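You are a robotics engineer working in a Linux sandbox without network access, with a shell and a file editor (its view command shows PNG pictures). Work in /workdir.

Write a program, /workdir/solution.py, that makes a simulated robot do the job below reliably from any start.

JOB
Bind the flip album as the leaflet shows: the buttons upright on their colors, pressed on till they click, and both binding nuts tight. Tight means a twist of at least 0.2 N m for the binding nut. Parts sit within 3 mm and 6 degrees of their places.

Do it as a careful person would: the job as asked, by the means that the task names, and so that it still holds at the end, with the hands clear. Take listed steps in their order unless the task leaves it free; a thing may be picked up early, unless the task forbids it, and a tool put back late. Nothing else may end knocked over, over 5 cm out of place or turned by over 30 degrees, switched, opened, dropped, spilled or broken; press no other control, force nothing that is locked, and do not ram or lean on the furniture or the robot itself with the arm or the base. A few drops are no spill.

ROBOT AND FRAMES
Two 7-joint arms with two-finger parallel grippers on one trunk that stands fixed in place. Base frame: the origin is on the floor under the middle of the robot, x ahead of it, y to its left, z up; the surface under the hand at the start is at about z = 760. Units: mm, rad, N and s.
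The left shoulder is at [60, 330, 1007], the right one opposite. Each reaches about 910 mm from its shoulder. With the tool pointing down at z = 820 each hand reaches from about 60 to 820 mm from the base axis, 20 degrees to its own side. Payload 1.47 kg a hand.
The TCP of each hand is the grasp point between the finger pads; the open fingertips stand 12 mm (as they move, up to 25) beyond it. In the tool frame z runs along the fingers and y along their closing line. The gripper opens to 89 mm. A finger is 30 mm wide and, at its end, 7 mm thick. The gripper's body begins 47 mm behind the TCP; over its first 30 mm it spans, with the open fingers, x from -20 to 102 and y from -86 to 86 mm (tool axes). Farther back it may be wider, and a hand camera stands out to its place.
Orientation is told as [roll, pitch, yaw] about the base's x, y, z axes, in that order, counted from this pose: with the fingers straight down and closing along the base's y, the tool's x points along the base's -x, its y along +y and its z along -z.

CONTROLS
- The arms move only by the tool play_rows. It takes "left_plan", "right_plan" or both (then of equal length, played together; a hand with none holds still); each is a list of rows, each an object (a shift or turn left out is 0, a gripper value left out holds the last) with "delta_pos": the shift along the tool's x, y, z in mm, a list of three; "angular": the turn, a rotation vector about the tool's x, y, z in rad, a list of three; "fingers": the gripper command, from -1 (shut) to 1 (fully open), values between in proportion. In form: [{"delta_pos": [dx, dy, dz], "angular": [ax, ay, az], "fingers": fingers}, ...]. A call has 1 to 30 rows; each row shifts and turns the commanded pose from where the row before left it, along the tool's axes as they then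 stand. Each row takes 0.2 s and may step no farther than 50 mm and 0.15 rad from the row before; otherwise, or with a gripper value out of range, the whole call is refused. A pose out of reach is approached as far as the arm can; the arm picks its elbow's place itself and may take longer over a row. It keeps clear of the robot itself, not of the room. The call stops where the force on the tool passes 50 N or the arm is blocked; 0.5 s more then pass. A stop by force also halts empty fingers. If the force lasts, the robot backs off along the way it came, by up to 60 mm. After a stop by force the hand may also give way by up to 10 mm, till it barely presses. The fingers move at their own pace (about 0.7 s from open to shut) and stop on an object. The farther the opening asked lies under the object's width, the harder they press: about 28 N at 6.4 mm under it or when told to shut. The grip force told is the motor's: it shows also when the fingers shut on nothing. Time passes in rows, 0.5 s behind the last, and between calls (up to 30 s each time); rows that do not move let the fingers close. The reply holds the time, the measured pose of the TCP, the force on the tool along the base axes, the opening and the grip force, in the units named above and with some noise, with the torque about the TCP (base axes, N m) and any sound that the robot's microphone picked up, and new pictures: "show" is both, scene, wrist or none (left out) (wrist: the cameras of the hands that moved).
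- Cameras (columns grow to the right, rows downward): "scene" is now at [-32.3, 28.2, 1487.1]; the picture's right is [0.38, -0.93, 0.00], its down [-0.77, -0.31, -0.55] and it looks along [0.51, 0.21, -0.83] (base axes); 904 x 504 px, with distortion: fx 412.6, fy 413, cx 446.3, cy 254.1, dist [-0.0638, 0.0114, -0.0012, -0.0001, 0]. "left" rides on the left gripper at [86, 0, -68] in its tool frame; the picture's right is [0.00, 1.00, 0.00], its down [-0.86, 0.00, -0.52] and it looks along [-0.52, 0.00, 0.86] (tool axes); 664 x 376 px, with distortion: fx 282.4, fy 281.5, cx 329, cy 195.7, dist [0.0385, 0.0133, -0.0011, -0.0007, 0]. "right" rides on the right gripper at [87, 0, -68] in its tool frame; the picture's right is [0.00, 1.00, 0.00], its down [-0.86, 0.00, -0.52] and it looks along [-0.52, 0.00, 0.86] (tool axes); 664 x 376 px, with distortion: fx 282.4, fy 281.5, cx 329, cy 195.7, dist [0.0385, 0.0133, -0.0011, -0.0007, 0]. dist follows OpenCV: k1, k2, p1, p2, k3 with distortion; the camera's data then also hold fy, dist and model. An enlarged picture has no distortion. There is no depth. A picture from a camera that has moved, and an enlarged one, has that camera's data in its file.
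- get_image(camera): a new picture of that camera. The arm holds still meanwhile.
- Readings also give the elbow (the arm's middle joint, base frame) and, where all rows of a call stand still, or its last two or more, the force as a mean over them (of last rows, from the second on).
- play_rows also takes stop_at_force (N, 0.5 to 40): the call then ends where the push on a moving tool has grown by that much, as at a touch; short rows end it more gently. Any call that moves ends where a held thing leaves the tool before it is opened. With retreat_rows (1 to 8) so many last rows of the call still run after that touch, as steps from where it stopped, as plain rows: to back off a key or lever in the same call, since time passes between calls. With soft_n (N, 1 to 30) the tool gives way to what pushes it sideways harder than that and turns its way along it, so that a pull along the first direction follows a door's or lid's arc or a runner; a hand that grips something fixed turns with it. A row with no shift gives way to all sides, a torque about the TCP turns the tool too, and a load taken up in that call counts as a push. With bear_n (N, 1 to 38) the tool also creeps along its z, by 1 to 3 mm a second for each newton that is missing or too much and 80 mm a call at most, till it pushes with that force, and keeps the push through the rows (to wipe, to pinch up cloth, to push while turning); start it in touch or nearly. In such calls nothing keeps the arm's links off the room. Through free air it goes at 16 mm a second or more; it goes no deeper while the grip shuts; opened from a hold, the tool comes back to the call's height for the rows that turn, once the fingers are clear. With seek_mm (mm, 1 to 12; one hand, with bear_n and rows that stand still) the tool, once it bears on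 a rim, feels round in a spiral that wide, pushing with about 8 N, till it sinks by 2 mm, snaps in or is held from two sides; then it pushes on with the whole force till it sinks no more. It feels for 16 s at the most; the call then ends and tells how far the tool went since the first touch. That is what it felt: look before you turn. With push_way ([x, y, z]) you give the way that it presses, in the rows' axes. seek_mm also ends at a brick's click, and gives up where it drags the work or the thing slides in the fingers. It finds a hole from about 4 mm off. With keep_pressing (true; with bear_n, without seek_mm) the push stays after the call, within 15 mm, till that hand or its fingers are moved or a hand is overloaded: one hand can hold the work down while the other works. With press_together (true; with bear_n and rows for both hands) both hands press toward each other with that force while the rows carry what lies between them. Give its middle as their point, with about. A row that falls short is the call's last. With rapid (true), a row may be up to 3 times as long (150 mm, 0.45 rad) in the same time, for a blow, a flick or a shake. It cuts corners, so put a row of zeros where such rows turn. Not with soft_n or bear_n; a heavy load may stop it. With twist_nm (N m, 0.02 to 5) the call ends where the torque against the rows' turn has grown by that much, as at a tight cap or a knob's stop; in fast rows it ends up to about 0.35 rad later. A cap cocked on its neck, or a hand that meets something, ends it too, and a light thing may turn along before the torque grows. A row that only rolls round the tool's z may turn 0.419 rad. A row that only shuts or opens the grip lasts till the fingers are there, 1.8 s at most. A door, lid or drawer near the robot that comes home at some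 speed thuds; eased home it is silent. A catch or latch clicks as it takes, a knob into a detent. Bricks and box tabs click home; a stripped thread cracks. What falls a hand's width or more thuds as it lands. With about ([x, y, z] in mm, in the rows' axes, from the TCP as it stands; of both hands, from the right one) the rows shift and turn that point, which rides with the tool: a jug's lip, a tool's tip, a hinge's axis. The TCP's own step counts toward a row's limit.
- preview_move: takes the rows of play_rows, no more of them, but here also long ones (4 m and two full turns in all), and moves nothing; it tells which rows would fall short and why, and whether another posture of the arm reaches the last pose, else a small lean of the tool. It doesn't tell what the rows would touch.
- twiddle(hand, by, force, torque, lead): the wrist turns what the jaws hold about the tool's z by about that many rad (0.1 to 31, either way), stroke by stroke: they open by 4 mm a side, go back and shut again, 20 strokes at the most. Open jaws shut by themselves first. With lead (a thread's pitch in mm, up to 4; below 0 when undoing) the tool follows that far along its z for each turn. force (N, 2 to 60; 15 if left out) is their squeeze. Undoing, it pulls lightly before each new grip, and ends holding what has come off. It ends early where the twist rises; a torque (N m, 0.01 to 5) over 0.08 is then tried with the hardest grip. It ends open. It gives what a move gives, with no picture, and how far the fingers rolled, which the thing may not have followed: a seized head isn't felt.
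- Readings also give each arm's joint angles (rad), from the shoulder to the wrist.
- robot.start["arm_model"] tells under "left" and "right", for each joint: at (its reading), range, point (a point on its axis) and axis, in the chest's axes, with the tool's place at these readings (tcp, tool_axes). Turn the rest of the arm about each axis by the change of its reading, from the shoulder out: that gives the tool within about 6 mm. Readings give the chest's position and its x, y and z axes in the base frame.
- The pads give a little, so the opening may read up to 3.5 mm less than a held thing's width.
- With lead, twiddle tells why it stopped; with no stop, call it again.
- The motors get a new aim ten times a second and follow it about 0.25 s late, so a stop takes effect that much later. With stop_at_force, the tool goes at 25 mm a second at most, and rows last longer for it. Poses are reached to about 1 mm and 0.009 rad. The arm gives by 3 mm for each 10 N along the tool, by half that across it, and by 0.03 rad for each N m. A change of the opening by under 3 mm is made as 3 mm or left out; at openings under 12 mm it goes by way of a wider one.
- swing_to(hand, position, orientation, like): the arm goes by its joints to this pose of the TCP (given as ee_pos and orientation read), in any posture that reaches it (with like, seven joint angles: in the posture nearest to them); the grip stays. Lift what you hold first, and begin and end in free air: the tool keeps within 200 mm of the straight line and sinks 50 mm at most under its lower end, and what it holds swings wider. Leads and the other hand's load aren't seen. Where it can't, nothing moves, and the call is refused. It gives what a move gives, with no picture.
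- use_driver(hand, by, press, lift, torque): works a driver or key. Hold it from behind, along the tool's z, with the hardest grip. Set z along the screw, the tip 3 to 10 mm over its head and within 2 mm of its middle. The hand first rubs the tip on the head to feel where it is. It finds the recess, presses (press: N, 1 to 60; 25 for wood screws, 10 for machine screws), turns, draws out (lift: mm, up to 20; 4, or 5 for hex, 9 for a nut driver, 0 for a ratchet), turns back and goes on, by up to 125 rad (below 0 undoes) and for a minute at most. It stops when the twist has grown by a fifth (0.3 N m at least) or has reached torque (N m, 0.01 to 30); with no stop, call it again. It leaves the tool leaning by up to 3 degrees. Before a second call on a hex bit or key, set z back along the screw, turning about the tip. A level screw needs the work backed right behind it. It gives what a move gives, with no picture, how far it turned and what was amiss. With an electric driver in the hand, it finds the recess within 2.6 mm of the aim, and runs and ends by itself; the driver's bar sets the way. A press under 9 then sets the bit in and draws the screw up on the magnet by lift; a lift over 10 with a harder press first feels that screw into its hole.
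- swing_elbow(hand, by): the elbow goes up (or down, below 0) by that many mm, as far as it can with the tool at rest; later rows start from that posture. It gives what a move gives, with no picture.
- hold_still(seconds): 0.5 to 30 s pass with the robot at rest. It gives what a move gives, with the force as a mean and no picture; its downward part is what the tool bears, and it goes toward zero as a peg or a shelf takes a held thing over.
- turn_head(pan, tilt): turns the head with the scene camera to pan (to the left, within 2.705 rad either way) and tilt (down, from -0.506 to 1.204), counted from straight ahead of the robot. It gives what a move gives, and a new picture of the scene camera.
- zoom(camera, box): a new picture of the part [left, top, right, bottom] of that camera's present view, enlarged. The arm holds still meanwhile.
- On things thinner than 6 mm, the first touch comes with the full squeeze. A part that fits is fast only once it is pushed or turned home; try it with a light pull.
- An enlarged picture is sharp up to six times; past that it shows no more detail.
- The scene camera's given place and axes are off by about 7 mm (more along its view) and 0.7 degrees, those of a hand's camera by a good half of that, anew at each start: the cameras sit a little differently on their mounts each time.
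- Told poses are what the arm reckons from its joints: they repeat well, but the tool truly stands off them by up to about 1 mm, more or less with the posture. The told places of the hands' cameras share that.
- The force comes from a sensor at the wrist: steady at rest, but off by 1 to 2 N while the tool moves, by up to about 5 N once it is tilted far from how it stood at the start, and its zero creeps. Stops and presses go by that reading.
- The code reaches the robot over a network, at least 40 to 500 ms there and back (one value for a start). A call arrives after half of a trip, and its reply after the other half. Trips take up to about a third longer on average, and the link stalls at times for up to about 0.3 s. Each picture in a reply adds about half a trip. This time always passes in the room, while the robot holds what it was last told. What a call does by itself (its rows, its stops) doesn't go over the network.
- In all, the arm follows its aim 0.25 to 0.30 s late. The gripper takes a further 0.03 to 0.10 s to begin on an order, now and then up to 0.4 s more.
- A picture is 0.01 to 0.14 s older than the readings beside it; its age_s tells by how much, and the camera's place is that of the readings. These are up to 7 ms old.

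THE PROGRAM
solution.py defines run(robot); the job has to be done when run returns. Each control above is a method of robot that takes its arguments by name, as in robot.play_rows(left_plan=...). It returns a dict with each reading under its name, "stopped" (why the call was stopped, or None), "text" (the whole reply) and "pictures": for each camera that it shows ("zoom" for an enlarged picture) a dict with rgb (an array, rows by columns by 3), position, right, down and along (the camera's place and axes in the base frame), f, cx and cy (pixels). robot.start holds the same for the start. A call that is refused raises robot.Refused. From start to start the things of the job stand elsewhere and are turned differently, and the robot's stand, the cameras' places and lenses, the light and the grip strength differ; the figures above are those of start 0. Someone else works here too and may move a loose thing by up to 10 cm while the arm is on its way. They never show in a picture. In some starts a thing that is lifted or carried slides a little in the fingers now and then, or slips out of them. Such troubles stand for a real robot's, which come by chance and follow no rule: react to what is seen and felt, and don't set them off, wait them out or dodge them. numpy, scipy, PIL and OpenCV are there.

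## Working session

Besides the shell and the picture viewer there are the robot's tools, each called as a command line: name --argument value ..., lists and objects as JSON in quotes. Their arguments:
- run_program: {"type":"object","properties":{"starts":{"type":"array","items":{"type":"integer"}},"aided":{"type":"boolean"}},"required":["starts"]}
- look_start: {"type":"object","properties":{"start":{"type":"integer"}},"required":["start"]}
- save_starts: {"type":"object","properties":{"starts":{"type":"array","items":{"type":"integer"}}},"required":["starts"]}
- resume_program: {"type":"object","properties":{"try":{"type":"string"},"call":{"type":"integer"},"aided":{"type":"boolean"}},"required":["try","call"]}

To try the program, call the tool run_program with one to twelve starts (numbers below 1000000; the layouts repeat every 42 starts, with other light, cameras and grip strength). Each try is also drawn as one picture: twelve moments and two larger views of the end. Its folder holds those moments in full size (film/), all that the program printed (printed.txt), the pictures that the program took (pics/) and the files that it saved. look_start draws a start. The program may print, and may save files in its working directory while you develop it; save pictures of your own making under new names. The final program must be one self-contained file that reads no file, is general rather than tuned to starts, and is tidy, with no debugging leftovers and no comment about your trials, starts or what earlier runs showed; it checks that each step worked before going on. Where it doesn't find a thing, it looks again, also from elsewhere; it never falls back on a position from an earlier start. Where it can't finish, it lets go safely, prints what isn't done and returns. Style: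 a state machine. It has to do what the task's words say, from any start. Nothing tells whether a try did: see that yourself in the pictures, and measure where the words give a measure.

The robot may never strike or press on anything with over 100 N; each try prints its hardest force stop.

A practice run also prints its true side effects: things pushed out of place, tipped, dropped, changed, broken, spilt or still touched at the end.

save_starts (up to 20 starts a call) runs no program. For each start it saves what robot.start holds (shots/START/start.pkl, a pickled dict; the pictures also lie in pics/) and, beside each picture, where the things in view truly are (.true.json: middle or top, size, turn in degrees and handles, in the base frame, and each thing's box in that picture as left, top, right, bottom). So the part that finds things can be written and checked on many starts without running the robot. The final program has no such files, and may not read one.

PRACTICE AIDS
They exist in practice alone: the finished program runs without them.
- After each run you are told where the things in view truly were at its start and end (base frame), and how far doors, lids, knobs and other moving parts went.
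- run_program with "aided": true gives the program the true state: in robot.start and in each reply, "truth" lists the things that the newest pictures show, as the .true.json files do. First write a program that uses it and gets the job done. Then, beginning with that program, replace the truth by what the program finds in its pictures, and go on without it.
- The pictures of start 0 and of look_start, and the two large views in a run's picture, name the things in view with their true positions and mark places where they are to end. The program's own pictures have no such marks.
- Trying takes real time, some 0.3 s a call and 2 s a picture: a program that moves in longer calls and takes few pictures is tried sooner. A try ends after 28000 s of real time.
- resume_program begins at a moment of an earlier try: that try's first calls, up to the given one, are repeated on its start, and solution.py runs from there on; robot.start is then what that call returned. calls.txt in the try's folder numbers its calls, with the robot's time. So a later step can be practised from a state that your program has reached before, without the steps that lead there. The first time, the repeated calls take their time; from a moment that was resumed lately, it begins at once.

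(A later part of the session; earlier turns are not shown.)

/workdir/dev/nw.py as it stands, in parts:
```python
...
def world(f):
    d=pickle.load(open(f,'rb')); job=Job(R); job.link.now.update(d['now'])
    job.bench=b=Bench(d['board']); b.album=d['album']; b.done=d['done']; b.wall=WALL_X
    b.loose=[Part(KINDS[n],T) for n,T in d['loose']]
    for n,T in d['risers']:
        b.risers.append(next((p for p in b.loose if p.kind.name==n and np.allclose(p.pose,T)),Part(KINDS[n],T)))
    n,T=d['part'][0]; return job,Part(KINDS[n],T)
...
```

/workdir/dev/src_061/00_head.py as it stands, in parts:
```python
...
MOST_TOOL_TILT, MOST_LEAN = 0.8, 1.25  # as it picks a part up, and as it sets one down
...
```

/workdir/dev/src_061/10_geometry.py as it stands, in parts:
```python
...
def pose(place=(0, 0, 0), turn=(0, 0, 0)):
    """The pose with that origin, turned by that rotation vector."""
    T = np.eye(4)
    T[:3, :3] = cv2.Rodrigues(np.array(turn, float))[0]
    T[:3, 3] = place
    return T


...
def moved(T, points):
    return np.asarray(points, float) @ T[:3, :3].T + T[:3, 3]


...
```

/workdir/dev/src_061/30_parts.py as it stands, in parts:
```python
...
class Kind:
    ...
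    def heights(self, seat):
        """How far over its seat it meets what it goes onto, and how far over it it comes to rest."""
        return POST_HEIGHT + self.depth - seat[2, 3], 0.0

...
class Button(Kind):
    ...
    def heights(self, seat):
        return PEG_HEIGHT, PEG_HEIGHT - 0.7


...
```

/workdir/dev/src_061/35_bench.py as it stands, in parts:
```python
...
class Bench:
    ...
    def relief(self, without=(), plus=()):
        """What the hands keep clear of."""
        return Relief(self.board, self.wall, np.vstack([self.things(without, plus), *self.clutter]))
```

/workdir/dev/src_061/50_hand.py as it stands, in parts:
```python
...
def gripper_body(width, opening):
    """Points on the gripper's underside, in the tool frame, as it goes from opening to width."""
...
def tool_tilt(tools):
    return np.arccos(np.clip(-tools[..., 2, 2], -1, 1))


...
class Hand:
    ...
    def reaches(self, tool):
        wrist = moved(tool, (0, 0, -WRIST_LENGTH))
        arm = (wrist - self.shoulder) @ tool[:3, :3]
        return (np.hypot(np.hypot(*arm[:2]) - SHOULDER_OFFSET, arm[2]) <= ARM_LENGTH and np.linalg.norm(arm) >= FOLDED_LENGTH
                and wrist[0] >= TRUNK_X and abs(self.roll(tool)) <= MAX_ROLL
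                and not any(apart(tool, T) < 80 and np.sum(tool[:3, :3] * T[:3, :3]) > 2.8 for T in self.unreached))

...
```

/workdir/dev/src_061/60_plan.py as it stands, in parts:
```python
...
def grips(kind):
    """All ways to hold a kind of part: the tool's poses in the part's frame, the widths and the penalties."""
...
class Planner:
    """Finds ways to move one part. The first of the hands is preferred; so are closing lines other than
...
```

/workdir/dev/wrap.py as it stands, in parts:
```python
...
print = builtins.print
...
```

```bash
cd /workdir; cat src/40_survey.py; cat dev/nw.py; cd dev; python sv.py 062_start174 45
```

```text
# ---------------------------------------------------------------- finding the board and the parts

Sighting = namedtuple('Sighting', 'score part view')
Hint = namedtuple('Hint', 'value kind pose chart')
BOARD_SPREAD = (10, 10, 10, 0.012, 0.012, 0.02)
NEAR = 14.0  # how far round its supposed place a loose part is fitted


def find_board(view):
    """The board's pose in a wide picture, or None."""
    middle = view.slid(view.camera @ level(0, 0, 1), BOARD_Z)
    T, score = locate(view, board_outline, [level(*middle[:3, 3])], 400, np.radians(np.arange(-20, 21)),
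                      BOARD_SPREAD, step=5.0)
    return T if score > 0.75 else None


def fit_board(views, board):
    """Fits the board's rim against the dark table. A row of parts can look like an end of the board, so the fit
    begins at several places along it, and the best one counts."""
    def fits(guesses, reaches):
        return [refine(views, lambda _, eye: board_outline(eye), T, BOARD_SPREAD, reaches) for T in guesses]

    tones = [view.tone for view in views]
    for view in views:
        view.tone = toned(np.minimum(view.rgb, 0.25 * np.percentile(view.rgb, 85, axis=(0, 1))), 1.0)
    rough = fits([board, *(levelled(board) @ level(0, y, 0) for y in (-30, -15, 15, 30))], (25, 20, 14, 10, 6, 4, 2))
    for view, tone in zip(views, tones):
        view.tone = tone
    return max(fits([T for T, _ in rough], (1.5, 1.0)), key=lambda fit: fit[1])[0]


def sighted(view, part, score):
    """A fit counts for less if little of the part is in sight."""
    return Sighting(score * min(1.0, view.shows(view.project(part.body[::7])).mean() / 0.7), part, view)


def measure(view, part, within, yaws, guesses=None):
    """Fits a part within so many mm of its pose and near one of these turns, and also from the other guessed
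    poses. By default those are the leans at which it may lie, tried only if it doesn't fit well."""
    kind, T = part.kind, part.pose
    step = max(0.5 if kind.round else 0.8, 1.3 * view.mm_per_pixel(T[:3, 3]))
    fit = locate(view, kind.outline, [T], within, yaws, kind.spread, step)
    if not kind.round and tilt_of(T) < 0.02:
        flat = locate(view, kind.outline, [T], within, yaws, (2, 2, 0.4, 0.003, 0.003, 0.03), step)
        flat = refine([view], lambda _, eye: kind.outline(eye), flat[0], kind.spread, (0.5 * step,))
        fit = flat if flat[1] > fit[1] - 0.02 else fit
    if guesses is None and fit[1] < kind.least_score + 0.1:
        flat = level(*part.middle + UP * kind.depth / 2, yaw_of(T))
        guesses = [turned(U, part.middle, lean)
                   for lean, U in product(ring(0, 1) + kind.leans, [flat, T] if tilt_of(T) > 0.1 else [flat])]
    if guesses:
        other = locate(view, kind.outline, guesses, within, yaws, kind.spread, step, tries=6)
        fit = other if other[1] > fit[1] + 0.03 else fit
    return sighted(view, Part(kind, fit[0]), fit[1])


def measure_overturned(view, part):
    """Fits a round part that lies on its side or upside down near its place. Less likely, it is propped up."""
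    kind, ground, fits = part.kind, part.body[:, 2].min(), []
    for tilt, propped, yaws in product(kind.topples, kind.props, np.split(span(0.1, 2 * np.pi - 0.1, 0.2), 4)):
        lying = pose(turn=(0, tilt - propped, 0)) @ level(0, 0, kind.depth / 2)

        def outline(eye):
            points, tangents = kind.shape(moved(np.linalg.inv(lying), eye))
            return moved(lying, points), tangents @ lying[:3, :3].T

        guess = view.slid(level(*part.middle), ground - moved(lying, kind.body)[:, 2].min())
        T, score = locate(view, outline, [guess], NEAR, yaws, (2, 2, 6, 0.06, 0.06, 0.1),
                          max(0.5, 1.3 * view.mm_per_pixel(part.middle)), tries=2)
        rests = abs(T[2, 3] - guess[2, 3]) < 18 and tilt_of(T) < 0.3
        fits.append(sighted(view, Part(kind, T @ lying), score * rests * (1 - 0.15 * propped)))
    return max(fits, key=lambda fit: evidence(fit, kind.shape))


def evidence(sighting, outline):
    """How much speaks for a fit: the points of its outline that lie on edges, less those that don't."""
    eye = moved(np.linalg.inv(sighting.part.pose), sighting.view.camera[:3, 3])
    return (2 * sighting.score - 1) * len(outline(eye)[0])


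def measure_loose(view, part):
    """Fits a loose part near its place; a round one may have any turn, or be overturned."""
    kind = part.kind
    if not kind.round:
        return measure(view, part, NEAR, kind.yaws(0.12))
    if tilt_of(part.pose) > MOST_TOOL_TILT:
        part = Part(kind, raised(view.slid(level(*part.middle), part.body[:, 2].min() + kind.depth / 2), kind.depth / 2))
    upright, overturned = measure(view, part, NEAR, kind.yaws(np.pi)), measure_overturned(view, part)
    return overturned if evidence(overturned, kind.shape) > evidence(upright, kind.outline) else upright


def find_fallen(chart, part, known, roll):
    """The likeliest fit, if any, of a sheet or a spacer that has fallen from about this pose and rolled over so far.
    It may lean steeply, or lie high up on the album."""
    kind, view, below = part.kind, chart.view, levelled(part.pose, BOARD_Z + 20)

    def possible(T):
        body = moved(T, kind.body[::23])
        return (-10 < np.percentile(body[:, 2] - chart.relief.heights(body), 2) < 15
                and not any(same_place(Part(kind, T), other) for other in known)
                and (not roll or chart.likeness(BARE_CARD, moved(T, block(0, 0, 22, 50, 0)[::23])) > 0.8))

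    planes = [pose(view.slid(below, BOARD_Z + z)[:3, 3], lean) @ level(0, 0, 0, yaw_of(below)) @ pose(turn=(0, roll, 0))
              for slope, count in ((0, 1), (0.2, 6), (0.4, 12), (0.6, 18), (0.8, 12)) for lean in ring(slope, count)
              for z in np.arange(4 - 80 * slope, 66 + 50 * slope, 15)]
    fits = []
    for T in islice(filter(possible, candidates(view, kind.outline, planes, 80, span(-kind.spin, kind.spin, 0.07), 2.5, 2)), 16):
        T, _ = polished(view, kind.outline, T, (6, 6, 12, 0.15, 0.15, 0.06), 2.5)
        T, score = polished(view, kind.outline, T, kind.spread, 0.8)
        fits.append(sighted(view, Part(kind, T), score * possible(T)))
    return sorted((fit for fit in fits if fit.score >= kind.least_score - 0.08), key=lambda fit: -fit.score)[:1]


def measure_load(hand):
    """The pose of the part in a hand, which may have slid or turned between the fingers; None if it doesn't show."""
    part, tool = hand.carried, hand.pose
    kind, pads = part.kind, moved(tool, (0, 0, fingertip(hand.opening) - 3))
    slips = [shifted(turned(part.pose, pads, angle * tool[:3, 1]), sink * tool[:3, 2])
             for sink, angle in product((-1.5, 0, 1.5, 3, 4.5), kind.swings)]
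    view = hand.view_past if isinstance(kind, Sheet) else hand.view
    score, seen, _ = measure(view(part.body, 8), part, 7, kind.yaws(np.pi if kind.round else 0.05), slips)
    T = seen.pose
    if len(kind.holes):
        views = [view(moved(T, [hole]), 8) for hole in kind.holes]
        T, score = refine(views, lambda _, eye: kind.outline(eye), T, (1, 1, 1, 0.01, 0.004, 0.01), (1.2, 0.8, 0.5, 0.3))
    return T if score >= kind.least_score - 0.15 else None


def find_mark(hand, outline, T, within, depth=0.01):
    """Where a mark of the album shows in a close picture: within so many mm of T, and about depth off its plane."""
    view = hand.view(moved(T, outline(np.zeros(3))[0]), within)
    found, score = locate(view, outline, [T], within, (0.0,), (2, 2, depth, 0.001, 0.001, 0.001), step=0.3, tries=6)
    if score < 0.6:
        raise Setback('the album does not show clearly')
    return found[:3, 3]


def find_album(hand, bench, within):
    """The album's pose, from its marks."""
    album, marks = bench.album, bench.marks()
    if bench.seat().kind in BUTTONS:
        found = [find_mark(hand, field_outline, marks[0], min(within, 10), 0.5)]
    else:
        found = [find_mark(hand, tip_outline, mark, within) for mark in marks]
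    places = moved(np.linalg.inv(album), [mark[:3, 3] for mark in marks])
    if len(found) == 2:
        eye, across = (hand.pose @ hand.mount)[:3, 3], found[1] - found[0]
        found = eye + (found - eye) * 2 * POST_Y / np.linalg.norm(across)
        album = level(0, 0, 0, np.arctan2(-across[0], across[1]))
    album = shifted(album, (found - moved(album, places)).mean(0))
    if abs(album[2, 3] - ALBUM_Z) > 4:
        raise Setback('the album does not sit in its jig')
    return album


def find_clutter(view, bench, part):
    """Points on what lies round a part on the dark table, beside or behind the board."""
    frame, half, eye = level(*part.pose[:2, 3], CLUTTER_Z), 45, view.camera[:3, 3]
    flat, shown = view.flattened(frame, (half, half), 1.0)
    places = moved(frame, np.dstack([*np.indices(shown.shape) - half, np.zeros(shown.shape)]))
    rays = places[:, :, None] + (eye - places)[:, :, None] * span(-10, 20, 2)[:, None] / (eye[2] - CLUTTER_Z)
    bare = shown & (bench.relief(plus=[part]).room(rays, 2) > 0)
    bare &= moved(np.linalg.inv(bench.board), places)[..., 0] > -BOARD_HALF[0]
    lit = bare & (flat.mean(2) > 0.27 * np.percentile(view.rgb.mean(2), 92))
    return places[cv2.morphologyEx(lit.astype(np.uint8), cv2.MORPH_OPEN, np.ones((3, 3))) > 0]


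def settled(sighting, ground, slack):
    """The part slid along the line of sight till it rests on something, if that is within the view's vagueness
    and so many mm more, or as much more as it takes to get out of the ground."""
    _, part, view = sighting
    tilt, height = part.kind.vagueness
    T = levelled(part.pose) if tilt_of(part.pose) < tilt else part.pose
    shifts = sorted(span(-height - slack, height + slack + max(0, BOARD_Z - part.body[:, 2].min()), 0.25), key=abs)
    body = part.kind.body[::7] * (0.9, 0.9, 1)
    for U in (view.slid(T, T[2, 3] + shift) for shift in shifts):
        if abs(ground.room(moved(U, body))) <= 0.15:
            return Part(part.kind, U)
    return Part(part.kind, T)


class Chart:
    """What one view shows of a stretch of the workplace, seen from above in the plane of the parts' tops."""
    STEP = 1.25

    def __init__(self, view, relief, middle, half):
        self.view, self.relief = view, relief
        self.frame = relief.board @ level(*middle)
        self.eye = moved(np.linalg.inv(self.frame), view.camera[:3, 3])
        flat, self.shown = view.flattened(self.frame, half, self.STEP)
        self.field = edge_field(flat, self.shown)
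        bare, shown = view.flattened(relief.board, np.array(BOARD_HALF) - 5, 4.0)
        self.wood = np.median(bare[shown] if shown.any() else flat.reshape(-1, 3), axis=0) + 4
        self.colour, self.light = self.coloured(flat)
        cells = np.moveaxis(np.indices(self.shown.shape), 0, -1) - np.array(self.shown.shape) // 2
        self.places = moved(self.frame, np.dstack([cells * self.STEP, np.zeros(self.shown.shape)]))
        self.open = self.shown & (middle[0] + cells[..., 0] * self.STEP < relief.wall)

    def coloured(self, rgb):
        share = (rgb + 4.0) / self.wood
        return share[..., :2] / share.mean(-1, keepdims=True), share.mean(-1)

    @staticmethod
    def alike(shades, colour, light):
        return np.exp(-(unlike(shades, colour) / 0.13) ** 2) * (light > 0.12)

    def likeness(self, shades, points):
        """The share of these points that show in one of these colours."""
        uv = np.clip(self.view.project(points), 0, self.view.size - 1).astype(int)
        return self.alike(shades, *self.coloured(self.view.rgb[uv[:, 1], uv[:, 0]])).mean()

    def cover(self, part):
        """Leaves what this part hides out of the search for colours."""
        hull = cv2.convexHull(self.view.project(part.body[::7]).astype(np.int32))
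        mask = cv2.fillConvexPoly(np.zeros_like(self.view.hidden), hull, 1)
        self.open &= cv2.remap(mask, self.view.project(self.places).astype(np.float32), None, cv2.INTER_NEAREST) == 0

    def matches(self, outline, yaws, count, gap, bonus=0.0):
        score, yaw = match(self.field, self.STEP, outline, yaws, self.eye)
        return [(value, self.frame @ level(x, y, 0, yaw[cell]))
                for value, x, y, cell in peaks((score + bonus) * self.open, self.STEP, gap, count) if value > 0.25]

    def sheet_hints(self):
        for value, T in self.matches(lambda _: box(0, 0, 0, 29, 60), HALF_ROUND, 5, 40):
            bands = [self.view.flattened(T @ level(s * POST_X, 0, 0), (6, 30), 2.0)[0] for s in (-1, 1)]
            colours = [self.coloured(np.median(band, axis=(0, 1)))[0] for band in bands]
            for kind in {min([BACK_COVER, *SHEETS], key=lambda kind: unlike(kind.shades, colour)) for colour in colours}:
                yield Hint(value - min(unlike(kind.shades, colour) for colour in colours), kind, T, self)

    def hints(self, kind):
        if kind is SPACER:
            for value, T in self.matches(SPACER.outline, HALF_ROUND, 8, 12):
                strip = self.view.flattened(T, (3, 50), 2.0)[0]
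                if self.coloured(np.percentile(strip, 75, axis=(0, 1)))[1] < 0.6:
                    yield Hint(value, kind, T, self)
            return
        alike = self.alike(kind.shades, self.colour, self.light) * self.open
        disc = cv2.getStructuringElement(cv2.MORPH_ELLIPSE, (2 * round(kind.radius / self.STEP) + 1,) * 2)
        share = cv2.filter2D(alike.astype(np.float32), -1, disc / disc.sum())
        rim = lambda eye: drum(eye, kind.radius, 0, -min(kind.depth, 9))
        for value, T in self.matches(rim, (0.0,), 4, 22, 0.6 * share):
            if value > 0.6:
                yield Hint(value, kind, T, self)

    def fitted(self, kind, T):
        """Fits a part whose top shows at T; it is taken to lie on what the line of sight meets first."""
        for z in np.arange(ALBUM_Z + POST_HEIGHT, TABLE_Z, -1.0):
            top = self.view.slid(T, z + kind.depth)
            if np.median(self.relief.heights(moved(top, ring(4, 6)))) >= z:
                break
        if kind.round:
            upright = measure(self.view, Part(kind, top), 7, kind.yaws(np.pi))
            return self.overturned(Part(kind, top)) if upright.score < kind.least_score else upright
        flips = np.arange(0, kind.period, np.pi)
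        return measure(self.view, Part(kind, top), 4, np.add.outer(flips, kind.yaws(0.05)).ravel())

    def overturned(self, part):
        """Fits an overturned part. From afar much else looks like that, so its colour has to agree, and it is never sure."""
        score, part, view = measure_overturned(self.view, part)
        alike = self.likeness(part.kind.shades, part.body[::5]) > 0.4
        return Sighting(min(score, part.kind.least_score) * alike, part, view)


def same_place(a, b):
    """Whether two parts lie so that they can only be one and the same thing."""
    aligned = a.kind.round or np.abs(np.diag(a.pose.T @ b.pose)[:3]).min() > 0.95
    return (aligned and a.kind.round == b.kind.round and isinstance(a.kind, Sheet) == isinstance(b.kind, Sheet)
            and np.linalg.norm(a.middle[:2] - b.middle[:2]) < (14 if a.kind.round else 10)
            and abs(a.middle[2] - b.middle[2]) < 20)


def confirmed(hints, wanted, known):
    """Follows up the hints, best first, till the wanted parts are found for sure. Known parts are passed by."""
    fits, kept = [], []
    for hint in sorted(hints, key=lambda hint: -hint.value):
        kind = hint.kind
        sure = [s for s in kept if s.part.kind is kind and s.score >= kind.least_score + 0.1]
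        tried = [other for other, _ in fits if other.kind is kind]
        if len(sure) >= wanted[kind] or len(tried) >= wanted[kind] + 5 or any(apart(hint.pose, o.pose) < 8 for o in tried):
            continue
        fits.append((hint, hint.chart.fitted(kind, hint.pose)))
        kept = []
        for _, sighting in sorted(fits, key=lambda fit: fit[0].kind.least_score - fit[1].score - 0.4 * fit[0].value):
            part, others = sighting.part, [s.part for s in kept]
            if (sighting.score >= part.kind.least_score and sum(o.kind is part.kind for o in others) < wanted[part.kind]
                    and not any(same_place(part, other) for other in others + known)):
                kept.append(sighting)
    return kept


def sightings(charts, wanted, known):
    """The wanted parts (so many of each kind) that the charts show, apart from the known ones."""
    hints = [hint for chart in charts if set(wanted) & set(SHEETS) for hint in chart.sheet_hints()]
    hints += [hint for chart in charts if SPACER in wanted for hint in chart.hints(SPACER)]
    found = confirmed(hints, wanted, known)
    parts = known + [sighting.part for sighting in found]
    covers = [part.pose for part in parts if part.kind is SHEETS[-1]]  # a part that lies on one is to be found
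    for chart, part in product(charts, parts):
        if not any(apart(part.pose, cover) < 25 and part.pose[2, 3] <= cover[2, 3] for cover in covers):
            chart.cover(part)
    return found + confirmed([hint for chart, kind in product(charts, wanted) if kind.round
                              for hint in chart.hints(kind)], wanted, known)


from p0 import *
def world(f):
    d=pickle.load(open(f,'rb')); job=Job(R); job.link.now.update(d['now'])
    job.bench=b=Bench(d['board']); b.album=d['album']; b.done=d['done']; b.wall=WALL_X
    b.loose=[Part(KINDS[n],T) for n,T in d['loose']]
    for n,T in d['risers']:
        b.risers.append(next((p for p in b.loose if p.kind.name==n and np.allclose(p.pose,T)),Part(KINDS[n],T)))
    n,T=d['part'][0]; return job,Part(KINDS[n],T)
def chain(job,part):
    b=job.bench; k=part.kind; out=f'{k.name} {(np.linalg.inv(b.board)@part.pose)[:3,3].round()} t{np.degrees(tilt_of(part.pose)):.0f}'
    for n in range(5):
        b.loose.append(part); part.seen_by=list(job.hands)
        t0=time.time(); plan=next(filter(None,job.plans([part])),None); dt=time.time()-t0
        b.loose.remove(part)
        if plan is None: out+=f' NONE({dt:.0f}s)'; break
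        if plan.part is not part:
            out+=f'\n     OTHER {plan.part.kind.name}'; plan.part.pose=at_rest(plan.part.kind,plan.goal); continue
        g=plan.grasp; h=b.relief().room(moved(plan.goal,k.body)); tool=part.pose@g.tool
        out+=f'\n     {plan.way} {g.hand.name[0]}[w{g.width:.0f} gap {g.gap} tip{moved(g.tool,(0,0,fingertip(g.width))).round(1)} roll {g.hand.roll(tool):.1f} tooltilt {np.degrees(tool_tilt(tool)):.0f}>{np.degrees(tool_tilt(plan.goal@g.tool)):.0f} part {np.degrees(tilt_of(plan.goal)):.0f} h {h:.1f} {(np.linalg.inv(b.board)@plan.goal)[:3,3].round()} {dt:.0f}s]'
        if plan.way=='bind': break
        part=Part(k,at_rest(k,raised(plan.goal,-h)) if plan.way=='relay' else plan.goal)
    return out
if __name__=='__main__':
    for f in sys.argv[2:][int(sys.argv[1])::2]:
        print(f,chain(*world(f'/workdir/runs/{f}.pkl')),flush=True)
```

View /workdir/pics/m.png

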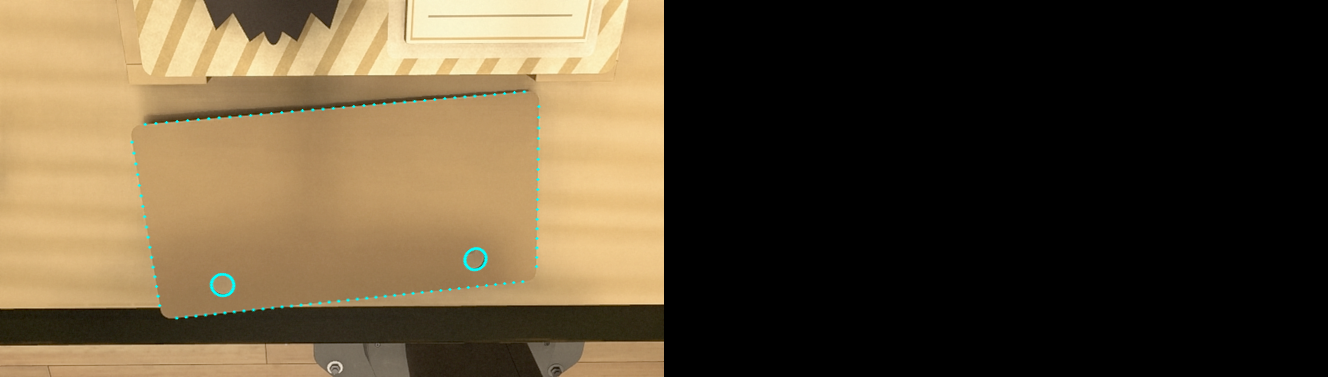

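```bash
cd /workdir; cat src/50_hand.py; cat dev/p0.py
```

```text
# ---------------------------------------------------------------- the robot

def fingertip(opening):
    """How far the fingertips stand beyond the TCP."""
    return np.sqrt(55 ** 2 - (opening / 2 - 9) ** 2) - 30.04


def finger_command(opening):
    return float(np.clip(2 * opening / FULL_OPENING - 1, -1, 1))


def finger_outline(opening):
    """The fingers' edges that the hand camera sees, in the tool frame."""
    z, edges = fingertip(opening) - 0.18 * ((opening - 20) / 69) ** 2, []
    for s in (-1, 1):
        y = s * (opening / 2 + 0.06)
        edges += [line((14.6, y + s * 2.5, z - 0.33), (14.6, y + s * 6, z - 0.33), 0.5),
                  line((16, y + s * 6.85, z - 3), (16, y + s * 6.85, z - 13), 0.7),
                  line((-11, y, z - 0.53), (11, y, z - 0.53), 1.0),
                  line((-14.86, y, z - 6), (-14.86, y, z - 32), 1.0),
                  line((7.66, y + s * 13.87, z - 5.19), (7.66, y + s * 13.87, z - 14.19), 0.7),
                  line((7.66, y + s * 8, z - 3.19), (7.66, y + s * 10.5, z - 3.19), 0.4)]
    return joined(*edges)


@lru_cache(None)
def gripper_body(width, opening):
    """Points on the gripper's underside, in the tool frame, as it goes from opening to width."""
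    z, inner, outer = fingertip(width), width / 2, opening / 2
    side = np.vstack([
        lattice(span(-15.5, 15.5, 2.5), span(inner + 0.5, outer + 6.8, 2.5), [z]),
        lattice([-15.5, 15.5], [inner + 0.5, outer + 6.8], span(z - 4, z - 40, 4)),
        lattice([-15.5, 15.5], span(inner + 0.5, outer + 20, 5), span(z - 44, -47, 5)),
        lattice(span(-8, 8, 4), [outer + 10.5, outer + 14], [z - 5]),
        *(lattice(span(-15, 15, 5), span(outer + near, outer + far, 5), [z - rise])
          for near, far, rise in ((0, 20, 41), (20, 32, 50), (32, 53, 60)))])
    return np.vstack([side, side * (1, -1, 1), lattice(span(-28, 28, 6), span(-54, 54, 6), [-47]),
                      lattice(span(30, 104, 6), span(-30, 30, 6), [-55]),
                      lattice([-50, 50, 104], [-50, 50], [-100]), lattice([-60], span(-45, 45, 10), span(-100, -320, 12))])


def tool_at(place, yaw, lean=(0, 0, 0)):
    return pose(place, lean) @ level(0, 0, 0, yaw) @ DOWN


def heading(tool):
    return yaw_of(tool @ DOWN)


def tool_tilt(tools):
    return np.arccos(np.clip(-tools[..., 2, 2], -1, 1))


def screwing(tool, axis, by, step):
    """The tool's poses as it turns a nut down an upright post through this point."""
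    return [raised(turned(tool, axis, -turn * UP), -turn * THREAD_PITCH / (2 * np.pi)) for turn in span(0, by, step)[1:]]


class Link:
    """The robot's controls; keeps the latest readings and the sounds heard."""

    def __init__(self, robot):
        self.robot, self.now = robot, dict(robot.start)
        self.lenses = dict(robot.start['pictures'])
        self.heard = ''

    def call(self, control, **arguments):
        try:
            reply = getattr(self.robot, control)(**arguments)
        except self.robot.Refused as refusal:
            raise Setback(f'{control} was refused: {refusal}') from refusal
        self.now.update(reply)
        self.heard += str(reply.get('heard') or '')
        return reply

    def zoom(self, camera, camera_pose, points):
        """An enlarged picture of the part of a camera's view that holds these points."""
        lens = self.lenses[camera]
        size = np.array(lens['rgb'].shape[1::-1])
        d = moved(np.linalg.inv(camera_pose), points)
        ray = np.clip(d[:, :2] / np.maximum(d[:, 2:], 1.0), -1.5, 1.5)
        uv = ray * (1 + lens['dist'][0] * (ray * ray).sum(1, keepdims=True)) * lens['f'] + (lens['cx'], lens['cy'])
        extent = size * np.clip((np.ptp(uv, axis=0) / size).max(), 1 / 6, 1)
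        corner = np.clip((uv.min(0) + uv.max(0) - extent) / 2, 0, size - extent)
        return self.call('zoom', camera=camera, box=[int(v) for v in (*corner, *(corner + extent))])['pictures']['zoom']


Load = namedtuple('Load', 'kind pose width')  # a held part, with its pose in the tool frame


class Hand:
    """One arm with its gripper and camera."""

    def __init__(self, link, name):
        self.link, self.name = link, name
        self.side = 1 if name == 'left' else -1
        self.shoulder = SHOULDER * (1, self.side, 1)
        self.mount = pose(CAMERA_PLACE, (0, -CAMERA_TILT, 0)) @ level(0, 0, 0, np.pi / 2)
        self.calibrated = False
        self.aim = self.pose    # where the tool should stand, given what it was last told
        self.load = self.lost = None
        self.unreached = []     # poses that the arm has fallen short of; those near them are taken to be out of reach

    def reading(self, name):
        return self.link.now[f'{self.name}_{name}']

    @property
    def pose(self):
        return pose(self.reading('ee_pos'), Rotation.from_euler('xyz', self.reading('orientation')).as_rotvec()) @ DOWN

    @property
    def opening(self):
        return self.reading('gripper_width')

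    @property
    def force(self):
        return np.array(self.reading('ft_force'))

    @property
    def push(self):
        return self.force[2]

    @property
    def twist(self):
        return self.reading('torque')[2]

    @property
    def wound(self):
        """Whether the shoulder or the forearm has turned round toward the end of its range."""
        return np.abs(self.reading('joint angles'))[[0, 4]].max() > 2

    @property
    def carried(self):
        return Part(self.load.kind, self.pose @ self.load.pose)

    def body(self, opening=None):
        """Points on the gripper, as it goes to that opening, and on its load, in the tool frame."""
        points = gripper_body(*sorted((round(self.opening), round(opening or self.opening))))
        return np.vstack([points, moved(self.load.pose, self.load.kind.body[::5])]) if self.load else points

    def fingertips(self):
        """Points on the ends of the fingers."""
        points = self.body()
        return moved(self.pose, points[points[:, 2] > points[:, 2].max() - 1])

    def bearing(self, tool):
        wrist = moved(tool, (0, 0, -WRIST_LENGTH)) - self.shoulder
        return np.arctan2(wrist[1], wrist[0])

    def roll(self, tool):
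        """Where the last joint stands in its range at this pose, counted like the yaw."""
        return wrapped(heading(tool) + np.pi - self.bearing(tool))

    def present_roll(self):
        joint = self.side * self.reading('joint angles')[6]
        return joint + wrapped(self.roll(self.pose) - joint)

    def reaches(self, tool):
        wrist = moved(tool, (0, 0, -WRIST_LENGTH))
        arm = (wrist - self.shoulder) @ tool[:3, :3]
        return (np.hypot(np.hypot(*arm[:2]) - SHOULDER_OFFSET, arm[2]) <= ARM_LENGTH and np.linalg.norm(arm) >= FOLDED_LENGTH
                and wrist[0] >= TRUNK_X and abs(self.roll(tool)) <= MAX_ROLL
                and not any(apart(tool, T) < 80 and np.sum(tool[:3, :3] * T[:3, :3]) > 2.8 for T in self.unreached))

    def at_ease(self, tool):
        """Whether the wrist stays well within its range; it allows a steep lean only toward the side."""
        roll = abs(self.roll(tool))
        return roll < 2.1 and (roll > 1.45 or tool_tilt(tool) < MOST_TOOL_TILT)

    def rest_pose(self):
        place = PARK * (1, self.side, 1)
        return tool_at(place, np.clip(self.present_roll(), -2, 2) - np.pi + self.bearing(tool_at(place, 0)))

    def way(self, goal, step):
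        """Poses on the straight way to goal; the hand turns the way round that its last joint allows."""
        start = self.aim
        turn, sweep = wrapped(heading(goal) - heading(start)), wrapped(self.bearing(goal) - self.bearing(start))
        if abs(turn - sweep) > 0.3:
            turn = self.roll(goal) - self.present_roll() + sweep
        shift, lean = goal[:3, 3] - start[:3, 3], lean_of(start @ DOWN)
        tip = lean_of(goal @ DOWN) - lean
        n = int(max(np.linalg.norm(shift) / step, (abs(turn) + np.linalg.norm(tip)) / 0.14)) + 1
        return [tool_at(start[:3, 3] + t * shift, heading(start) + t * turn, lean + t * tip)
                for t in np.arange(1, n + 1) / n]

    def play(self, poses, opening=None, **limit):
        """Moves through the poses, or up to a limit of the force; returns whether it met that."""
        rows, last = [], self.aim
        for goal in poses:
            jump = goal[:3, 3] - last[:3, 3]
            for share in np.linspace(1, 0, int(np.linalg.norm(jump) / 45) + 2)[1:]:
                reached = shifted(goal, -share * jump)
                step, last = np.linalg.inv(last) @ reached, reached
                rows.append({'delta_pos': step[:3, 3].tolist(), 'angular': turn_of(step).tolist()})
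        if opening is not None:
            rows[0]['fingers'] = finger_command(opening)
        for first in range(0, len(rows), 30):
            stopped = self.link.call('play_rows', **{f'{self.name}_plan': rows[first:first + 30]}, **limit)['stopped']
            self.aim = self.pose
            if self.load and not self.holds(self.load.width):
                self.lost, self.load = self.carried, None
                raise Setback(f'the {self.lost.kind.name} slipped out of the fingers')
            if stopped and limit and 'force' in stopped:
                return True
            if stopped:
                raise Setback(stopped)
        miss = np.linalg.inv(last) @ self.pose
        if np.linalg.norm(miss[:3, 3]) > 15:
            self.unreached += [] if self.wound else [last]
            raise Setback(f'the {self.name} arm fell short')
        if np.linalg.norm(miss[:3, 3]) < 2.5 and np.linalg.norm(turn_of(miss)) < 0.02:
            self.aim = last @ pose(0.4 * miss[:3, 3], 0.3 * turn_of(miss))
        return False

    def go(self, goal, step=25.0, **limit):
        return self.play(self.way(goal, step), **limit)

    def travel(self, goal, relief, opening=None):
        """Goes over everything in the way, and ends at goal or as far over it as keeps it clear."""
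        if self.reading('joint angles')[1] < LOW_ELBOW and not self.wound:
            self.link.call('swing_elbow', hand=self.name, by=200)
        body = self.body(opening)
        poses = [shifted(T, -relief.board[:3, 0] * relief.overreach(moved(T, body)))
                 for T in (self.aim, *self.way(goal, 25.0))]
        lifts = [max(0, CLEARANCE - relief.room(points, 8), LOWEST_TRAVEL - points[:, 2].min())
                 for points in (moved(T, body) for T in poses)]
        lifts = np.array(lifts) + [T[2, 3] for T in poses]
        ridge = np.minimum(np.maximum.accumulate(lifts), np.maximum.accumulate(lifts[::-1])[::-1])
        heights = [*maximum_filter1d(ridge, 3), ridge[-1]]  # it is up a step early, and stays up a step longer
        self.play([raised(T, z - T[2, 3]) for T, z in zip([*poses, poses[-1]], heights)], opening)

    def straighten(self):
        """Swings to the place of rest from near by, into the posture from which the arm reaches out best."""
        rest = self.rest_pose()
        if np.linalg.norm(self.pose[:3, 3] - rest[:3, 3]) > 150:
            raise Setback(f'the {self.name} arm does not get to its place of rest')
        with suppress(Setback):
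            self.link.call('swing_to', hand=self.name, position=rest[:3, 3].tolist(), orientation=[0, 0, float(heading(rest))],
                           like=[*POSTURE, float(self.side * self.roll(rest))])
        self.aim = self.pose

    def approach(self, goal, up, heights, touch=TOUCH):
        """Comes down along up toward goal, righting itself at each of these heights, till it touches
        something. Returns the height at which it ends."""
        free = self.push
        for height in heights:
            ahead = (self.pose[:3, 3] - goal[:3, 3]) @ up - height
            touched = self.go(shifted(goal, height * up), np.clip(ahead / 8, 0.7, 5.0), stop_at_force=touch)
            if touched or self.push - free > touch / 2:
                break
        return (self.pose[:3, 3] - goal[:3, 3]) @ up

    def coax(self, free):
        """Presses lightly on what the load has caught on, and gives way to the side to which that pushes it,
        till the force is back at free. Returns how far it has given way."""
        start = goal = raised(self.aim, GIVE * (self.push - free[2] - TOUCH - 1))
        for _ in range(5):
            self.go(goal, 1.0)
            force = self.force - free
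            if force[2] < 1:
                break
            goal = shifted(goal, force * (1, 1, 0) * 0.6 / max(0.6, np.hypot(*force[:2])))
        return goal[:3, 3] - start[:3, 3]

    def ease(self, free=0.0):
        """Backs off till the push is no longer much over free."""
        for _ in range(3):
            if self.push - free > TOUCH:
                self.go(raised(self.aim, GIVE * (self.push - free - 1)))

    def grip(self, opening):
        self.link.call('play_rows', **{f'{self.name}_plan': [{'fingers': finger_command(opening)}]})

    def twiddle(self, by):
        """Turns a nut down stroke by stroke, by so many rad or till it meets its seat."""
        self.link.call('twiddle', hand=self.name, by=by, torque=0.08, lead=THREAD_PITCH)
        self.aim = self.pose

    def wrench(self, axis, width):
        """Turns a nut with the hardest grip, a little at a time, till it resists enough or turns out to run
        free. Returns the greatest twist felt."""
        free, twists = self.twist, [0.0]
        self.grip(0)
        for tool in screwing(self.aim, axis, 1.5, 0.08) if self.holds(width) else ():
            self.play([tool])
            twists.append(self.twist - free)
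            if twists[-1] > NUT_TWIST or (len(twists) > 4 and max(twists) < 0.05):
                break
        return max(twists)

    def holds(self, width):
        return width - 4 < self.opening < width + 4

    def release(self):
        """Lets go of the load, and returns it as it lies."""
        part, width = self.carried, self.load.width
        self.load = None
        self.grip(width + RELEASE)
        return part

    def sighting_poses(self, tools, points, room):
        """Those of the tool's poses at which the camera sees these points with so much room past the hand."""
        body = cKDTree(self.body())
        for tool in tools:
            ahead = moved(np.linalg.inv(tool @ self.mount), points)
            rays = moved(self.mount, np.linspace(0.3 * ahead, ahead, 40))
            if np.all(np.abs(ahead[:, :2]) < np.multiply((1.0, 0.55), ahead[:, 2:])) and body.query(rays)[0].min() > room:
                yield tool

    def view(self, points, margin):
        """An enlarged picture of these points, with a margin round them."""
        corners = np.vstack([points + side for side in ring(margin, 8)])
        picture = self.link.zoom(self.name, self.pose @ self.mount, corners)
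        return View(picture, self.pose @ self.mount)

    def view_past(self, points, margin):
        """The same of things beyond the fingers: what those hide is left out."""
        view, y, z = self.view(points, margin), self.opening / 2, fingertip(self.opening)
        finger = np.vstack([lattice([-15.5, 16.5], [y, y + 7.5], [z, z - 50]), lattice([-8, 8], [y + 15], [z - 3, z - 50])])
        for side in (-1, 1):
            view.hide(moved(self.pose, finger * (1, side, 1)))
        return view

    def calibrate(self):
        """Finds how the camera truly sits on the hand from the look of the fingers."""
        views = []
        for opening in (FULL_OPENING, 50, 20):
            self.grip(opening)
            outline = finger_outline(self.opening)
            views.append(self.view(moved(self.pose, outline[0]), 12))
            views[-1].outline, views[-1].camera = outline, self.mount
        seen, score = refine(views, lambda view, _: view.outline, np.eye(4), (4, 4, 4, 0.005, 0.005, 0.005),
                             (8, 7, 6, 4, 2.5, 1.5, 0.8, 0.5))
        if score < 0.6:
            raise Setback(f'the {self.name} camera does not show its fingers clearly')
        self.mount, self.calibrated = np.linalg.inv(seen) @ self.mount, True


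from lib import *
class R:
    start=pickle.load(open('/workdir/shots/0/start.pkl','rb'))
KINDS={k.name:k for k in [BACK_COVER,*SHEETS,*BUTTONS,SPACER,WASHER,NUT]}
import os
def setup(s):
    job=Job(R)
    if not os.path.exists(f'/tmp/bench{s}.pkl'):
        vs,B,tr=pickle.load(open(f'/tmp/head{s}.pkl','rb'))
        job.bench=b=Bench(B); L=[]
        for g in sightings(job.head_charts(vs,B),b.wanted(),b.bound()):
            _,part,view=g
            if len(part.kind.riser):
                b.risers.append(Part(part.kind, view.slid(levelled(part.pose), RISER_Z + part.kind.depth))); b.loose.append(b.risers[-1])
            else: b.loose.append(settled(g,b.relief(),15))
        pickle.dump((B,[(p.kind.name,p.pose) for p in b.loose]),open(f'/tmp/bench{s}.pkl','wb'))
    B,L=pickle.load(open(f'/tmp/bench{s}.pkl','rb'))
    job.bench=b=Bench(B)
    for n,T in L:
        b.loose.append(Part(KINDS[n],T))
        if len(KINDS[n].riser): b.risers.append(b.loose[-1])
    return job
def advance(job,step):
    b=job.bench
    while b.done<step:
        k=b.seat().kind; b.loose.remove(next(p for p in b.loose if p.kind is k)); b.done+=1
if __name__=='__main__':
    for s in (0,1,2,3,5,6,7,9,11,12,13,17):
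        job=setup(s); b=job.bench
        print(s,np.round(b.board[:2,3]),' | '.join(f'{p.kind.name[:3]} {np.round(moved(np.linalg.inv(b.board),p.pose[:3,3])).astype(int)} t{np.degrees(tilt_of(p.pose)):.0f}' for p in b.loose if not len(p.kind.riser)).replace('  ',' '))
```

```bash
cd /workdir/dev; ls; cat > q4.py <<'E'
from nw import *
job,part=world('/workdir/runs/062_start174/noway330.pkl')
b=job.bench; b.loose.append(part)
print(np.linalg.inv(b.board)@part.pose)
P=Planner(b,job.hands,[],part)
tools,widths,costs=grips(part.kind)
for t,w,c in zip(tools,widths,costs):
    T=part.pose@t
    if tool_tilt(T)<=MOST_TOOL_TILT:
        body=moved(T,gripper_body(w,w+6))
        h=body[:,2]-P.relief.heights(body,1); k=h.argmin()
        print(np.round(c,1),round(float(tool_tilt(T)),2),[hh.reaches(T) for hh in job.hands],h.min().round(1),moved(np.linalg.inv(b.board),body[k]).round(),gripper_body(w,w+6)[k].round())
E
python q4.py
```

```text
b1.py
base.py
boards.pkl
c1.py
c2.py
c3.py
c4.py
c5.py
c6.py
calib_joint.pkl
calib_page.pkl
chk.py
coax.py
drops.py
e0.npy
e_cam.npy
e_ee.npy
ed.py
exp_drop.py
exp_flip.py
exp_flip2.py
exp_nut.py
exp_off.py
exp_reach.py
exp_resume.py
exp_skew.py
exp_tilt.py
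exp_unload.py
f1.py
fit0.py
g1.py
h1.py
h2.py
ins.py
k1.py
l1.py
l2.py
l3.py
l4.py
l5.py
l6.py
l7.py
l8.py
l9.py
lg.sh
lib.py
mont.py
n1.py
n2.py
n3.py
nuth.py
nw.py
o1.py
o2.py
o3.py
ortho.py
p0.py
p1.py
p2.py
p3.py
p4.py
p5.py
p6.py
phys.py
phys0.py
phys2.py
phys3.py
phys4.py
phys5.py
phys6.py
q1.py
q2.py
q3.py
res.sh
s1.py
s2.py
s3.py
s4.py
sc.py
show.py
slide.py
slides.py
src_033
src_034
src_039
src_040pre
src_041
src_044
src_047
src_055
src_057
src_059
src_061
sum.py
sv.py
t1.py
t2.py
t3.py
t4.py
t5.py
t6.py
t7.py
t8.py
t9.py
tail.sh
tt.py
twist.py
two.sh
u1.py
u2.py
u3.py
u4.py
u5.py
u6.py
u7.py
u8.py
u9.py
v1.py
v2.py
v3.py
v4.py
v5.py
v6.py
v7.py
w1.py
w2.py
w3.py
w4.py
wrap.py
x1.py
x2.py
x3.py
x4.py
x5.py
x5a.txt
x5b.txt
x6.py
yaw.py
[[ -0.97  -0.05  -0.23 -70.46]
 [ -0.08   0.99   0.1    7.52]
 [  0.22   0.11  -0.97  18.52]
 [  0.     0.     0.     1.  ]]
0.8 0.53 [True, np.False_] -24.1 [-25.   8.  12.] [ 8. 46. 16.]
0.8 0.53 [True, np.False_] -33.2 [-28.  26.   2.] [ 4. 46. 16.]
1.8 0.53 [True, np.False_] -22.3 [-26.  24.  13.] [ 8. 46. 16.]
1.8 0.53 [True, np.False_] -30.8 [-28.  13.  -1.] [ 8. 46. 16.]
1.2 0.53 [True, np.False_] -22.8 [-25.   9.  13.] [ 8. 46. 16.]
1.2 0.53 [True, np.False_] -31.9 [-28.  26.   4.] [ 4. 46. 16.]
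2.2 0.53 [True, np.False_] -21.1 [-25.  25.  15.] [ 8. 46. 16.]
2.2 0.53 [True, np.False_] -29.6 [-28.  14.   0.] [ 8. 46. 16.]
0.9 0.6 [True, np.False_] -23.9 [-25.   9.  12.] [ 8. 46. 16.]
0.9 0.6 [True, np.False_] -34.4 [-28.  25.   1.] [ 4. 46. 16.]
1.9 0.6 [True, np.False_] -22.1 [-26.  24.  14.] [ 8. 46. 16.]
1.9 0.6 [True, np.False_] -32.3 [-28.  13.  -3.] [ 8. 46. 16.]
1.3 0.6 [True, np.False_] -22.7 [-25.   9.  13.] [ 8. 46. 16.]
1.3 0.6 [True, np.False_] -33.1 [-28.  26.   3.] [ 4. 46. 16.]
2.3 0.6 [True, np.False_] -20.9 [-25.  25.  15.] [ 8. 46. 16.]
2.3 0.6 [True, np.False_] -31.0 [-28.  13.  -1.] [ 8. 46. 16.]
0.8 0.74 [True, True] -23.6 [-25.  13.  12.] [  8. -46.  16.]
0.8 0.74 [True, True] -42.9 [ 22. -43.  24.] [ 15. -85. -39.]
1.8 0.74 [True, True] -28.4 [ 21. -41.  39.] [ 15. -81. -39.]
1.8 0.74 [True, True] -31.2 [-28.  11.  -1.] [  8. -46.  16.]
1.2 0.74 [True, True] -22.5 [-25.  12.  13.] [  8. -46.  16.]
1.2 0.74 [True, True] -38.6 [ 23. -40.  29.] [ 10. -85. -39.]
2.2 0.74 [True, True] -27.3 [ 21. -42.  40.] [ 15. -81. -39.]
2.2 0.74 [True, True] -30.0 [-28.  10.  -0.] [  8. -46.  16.]
```

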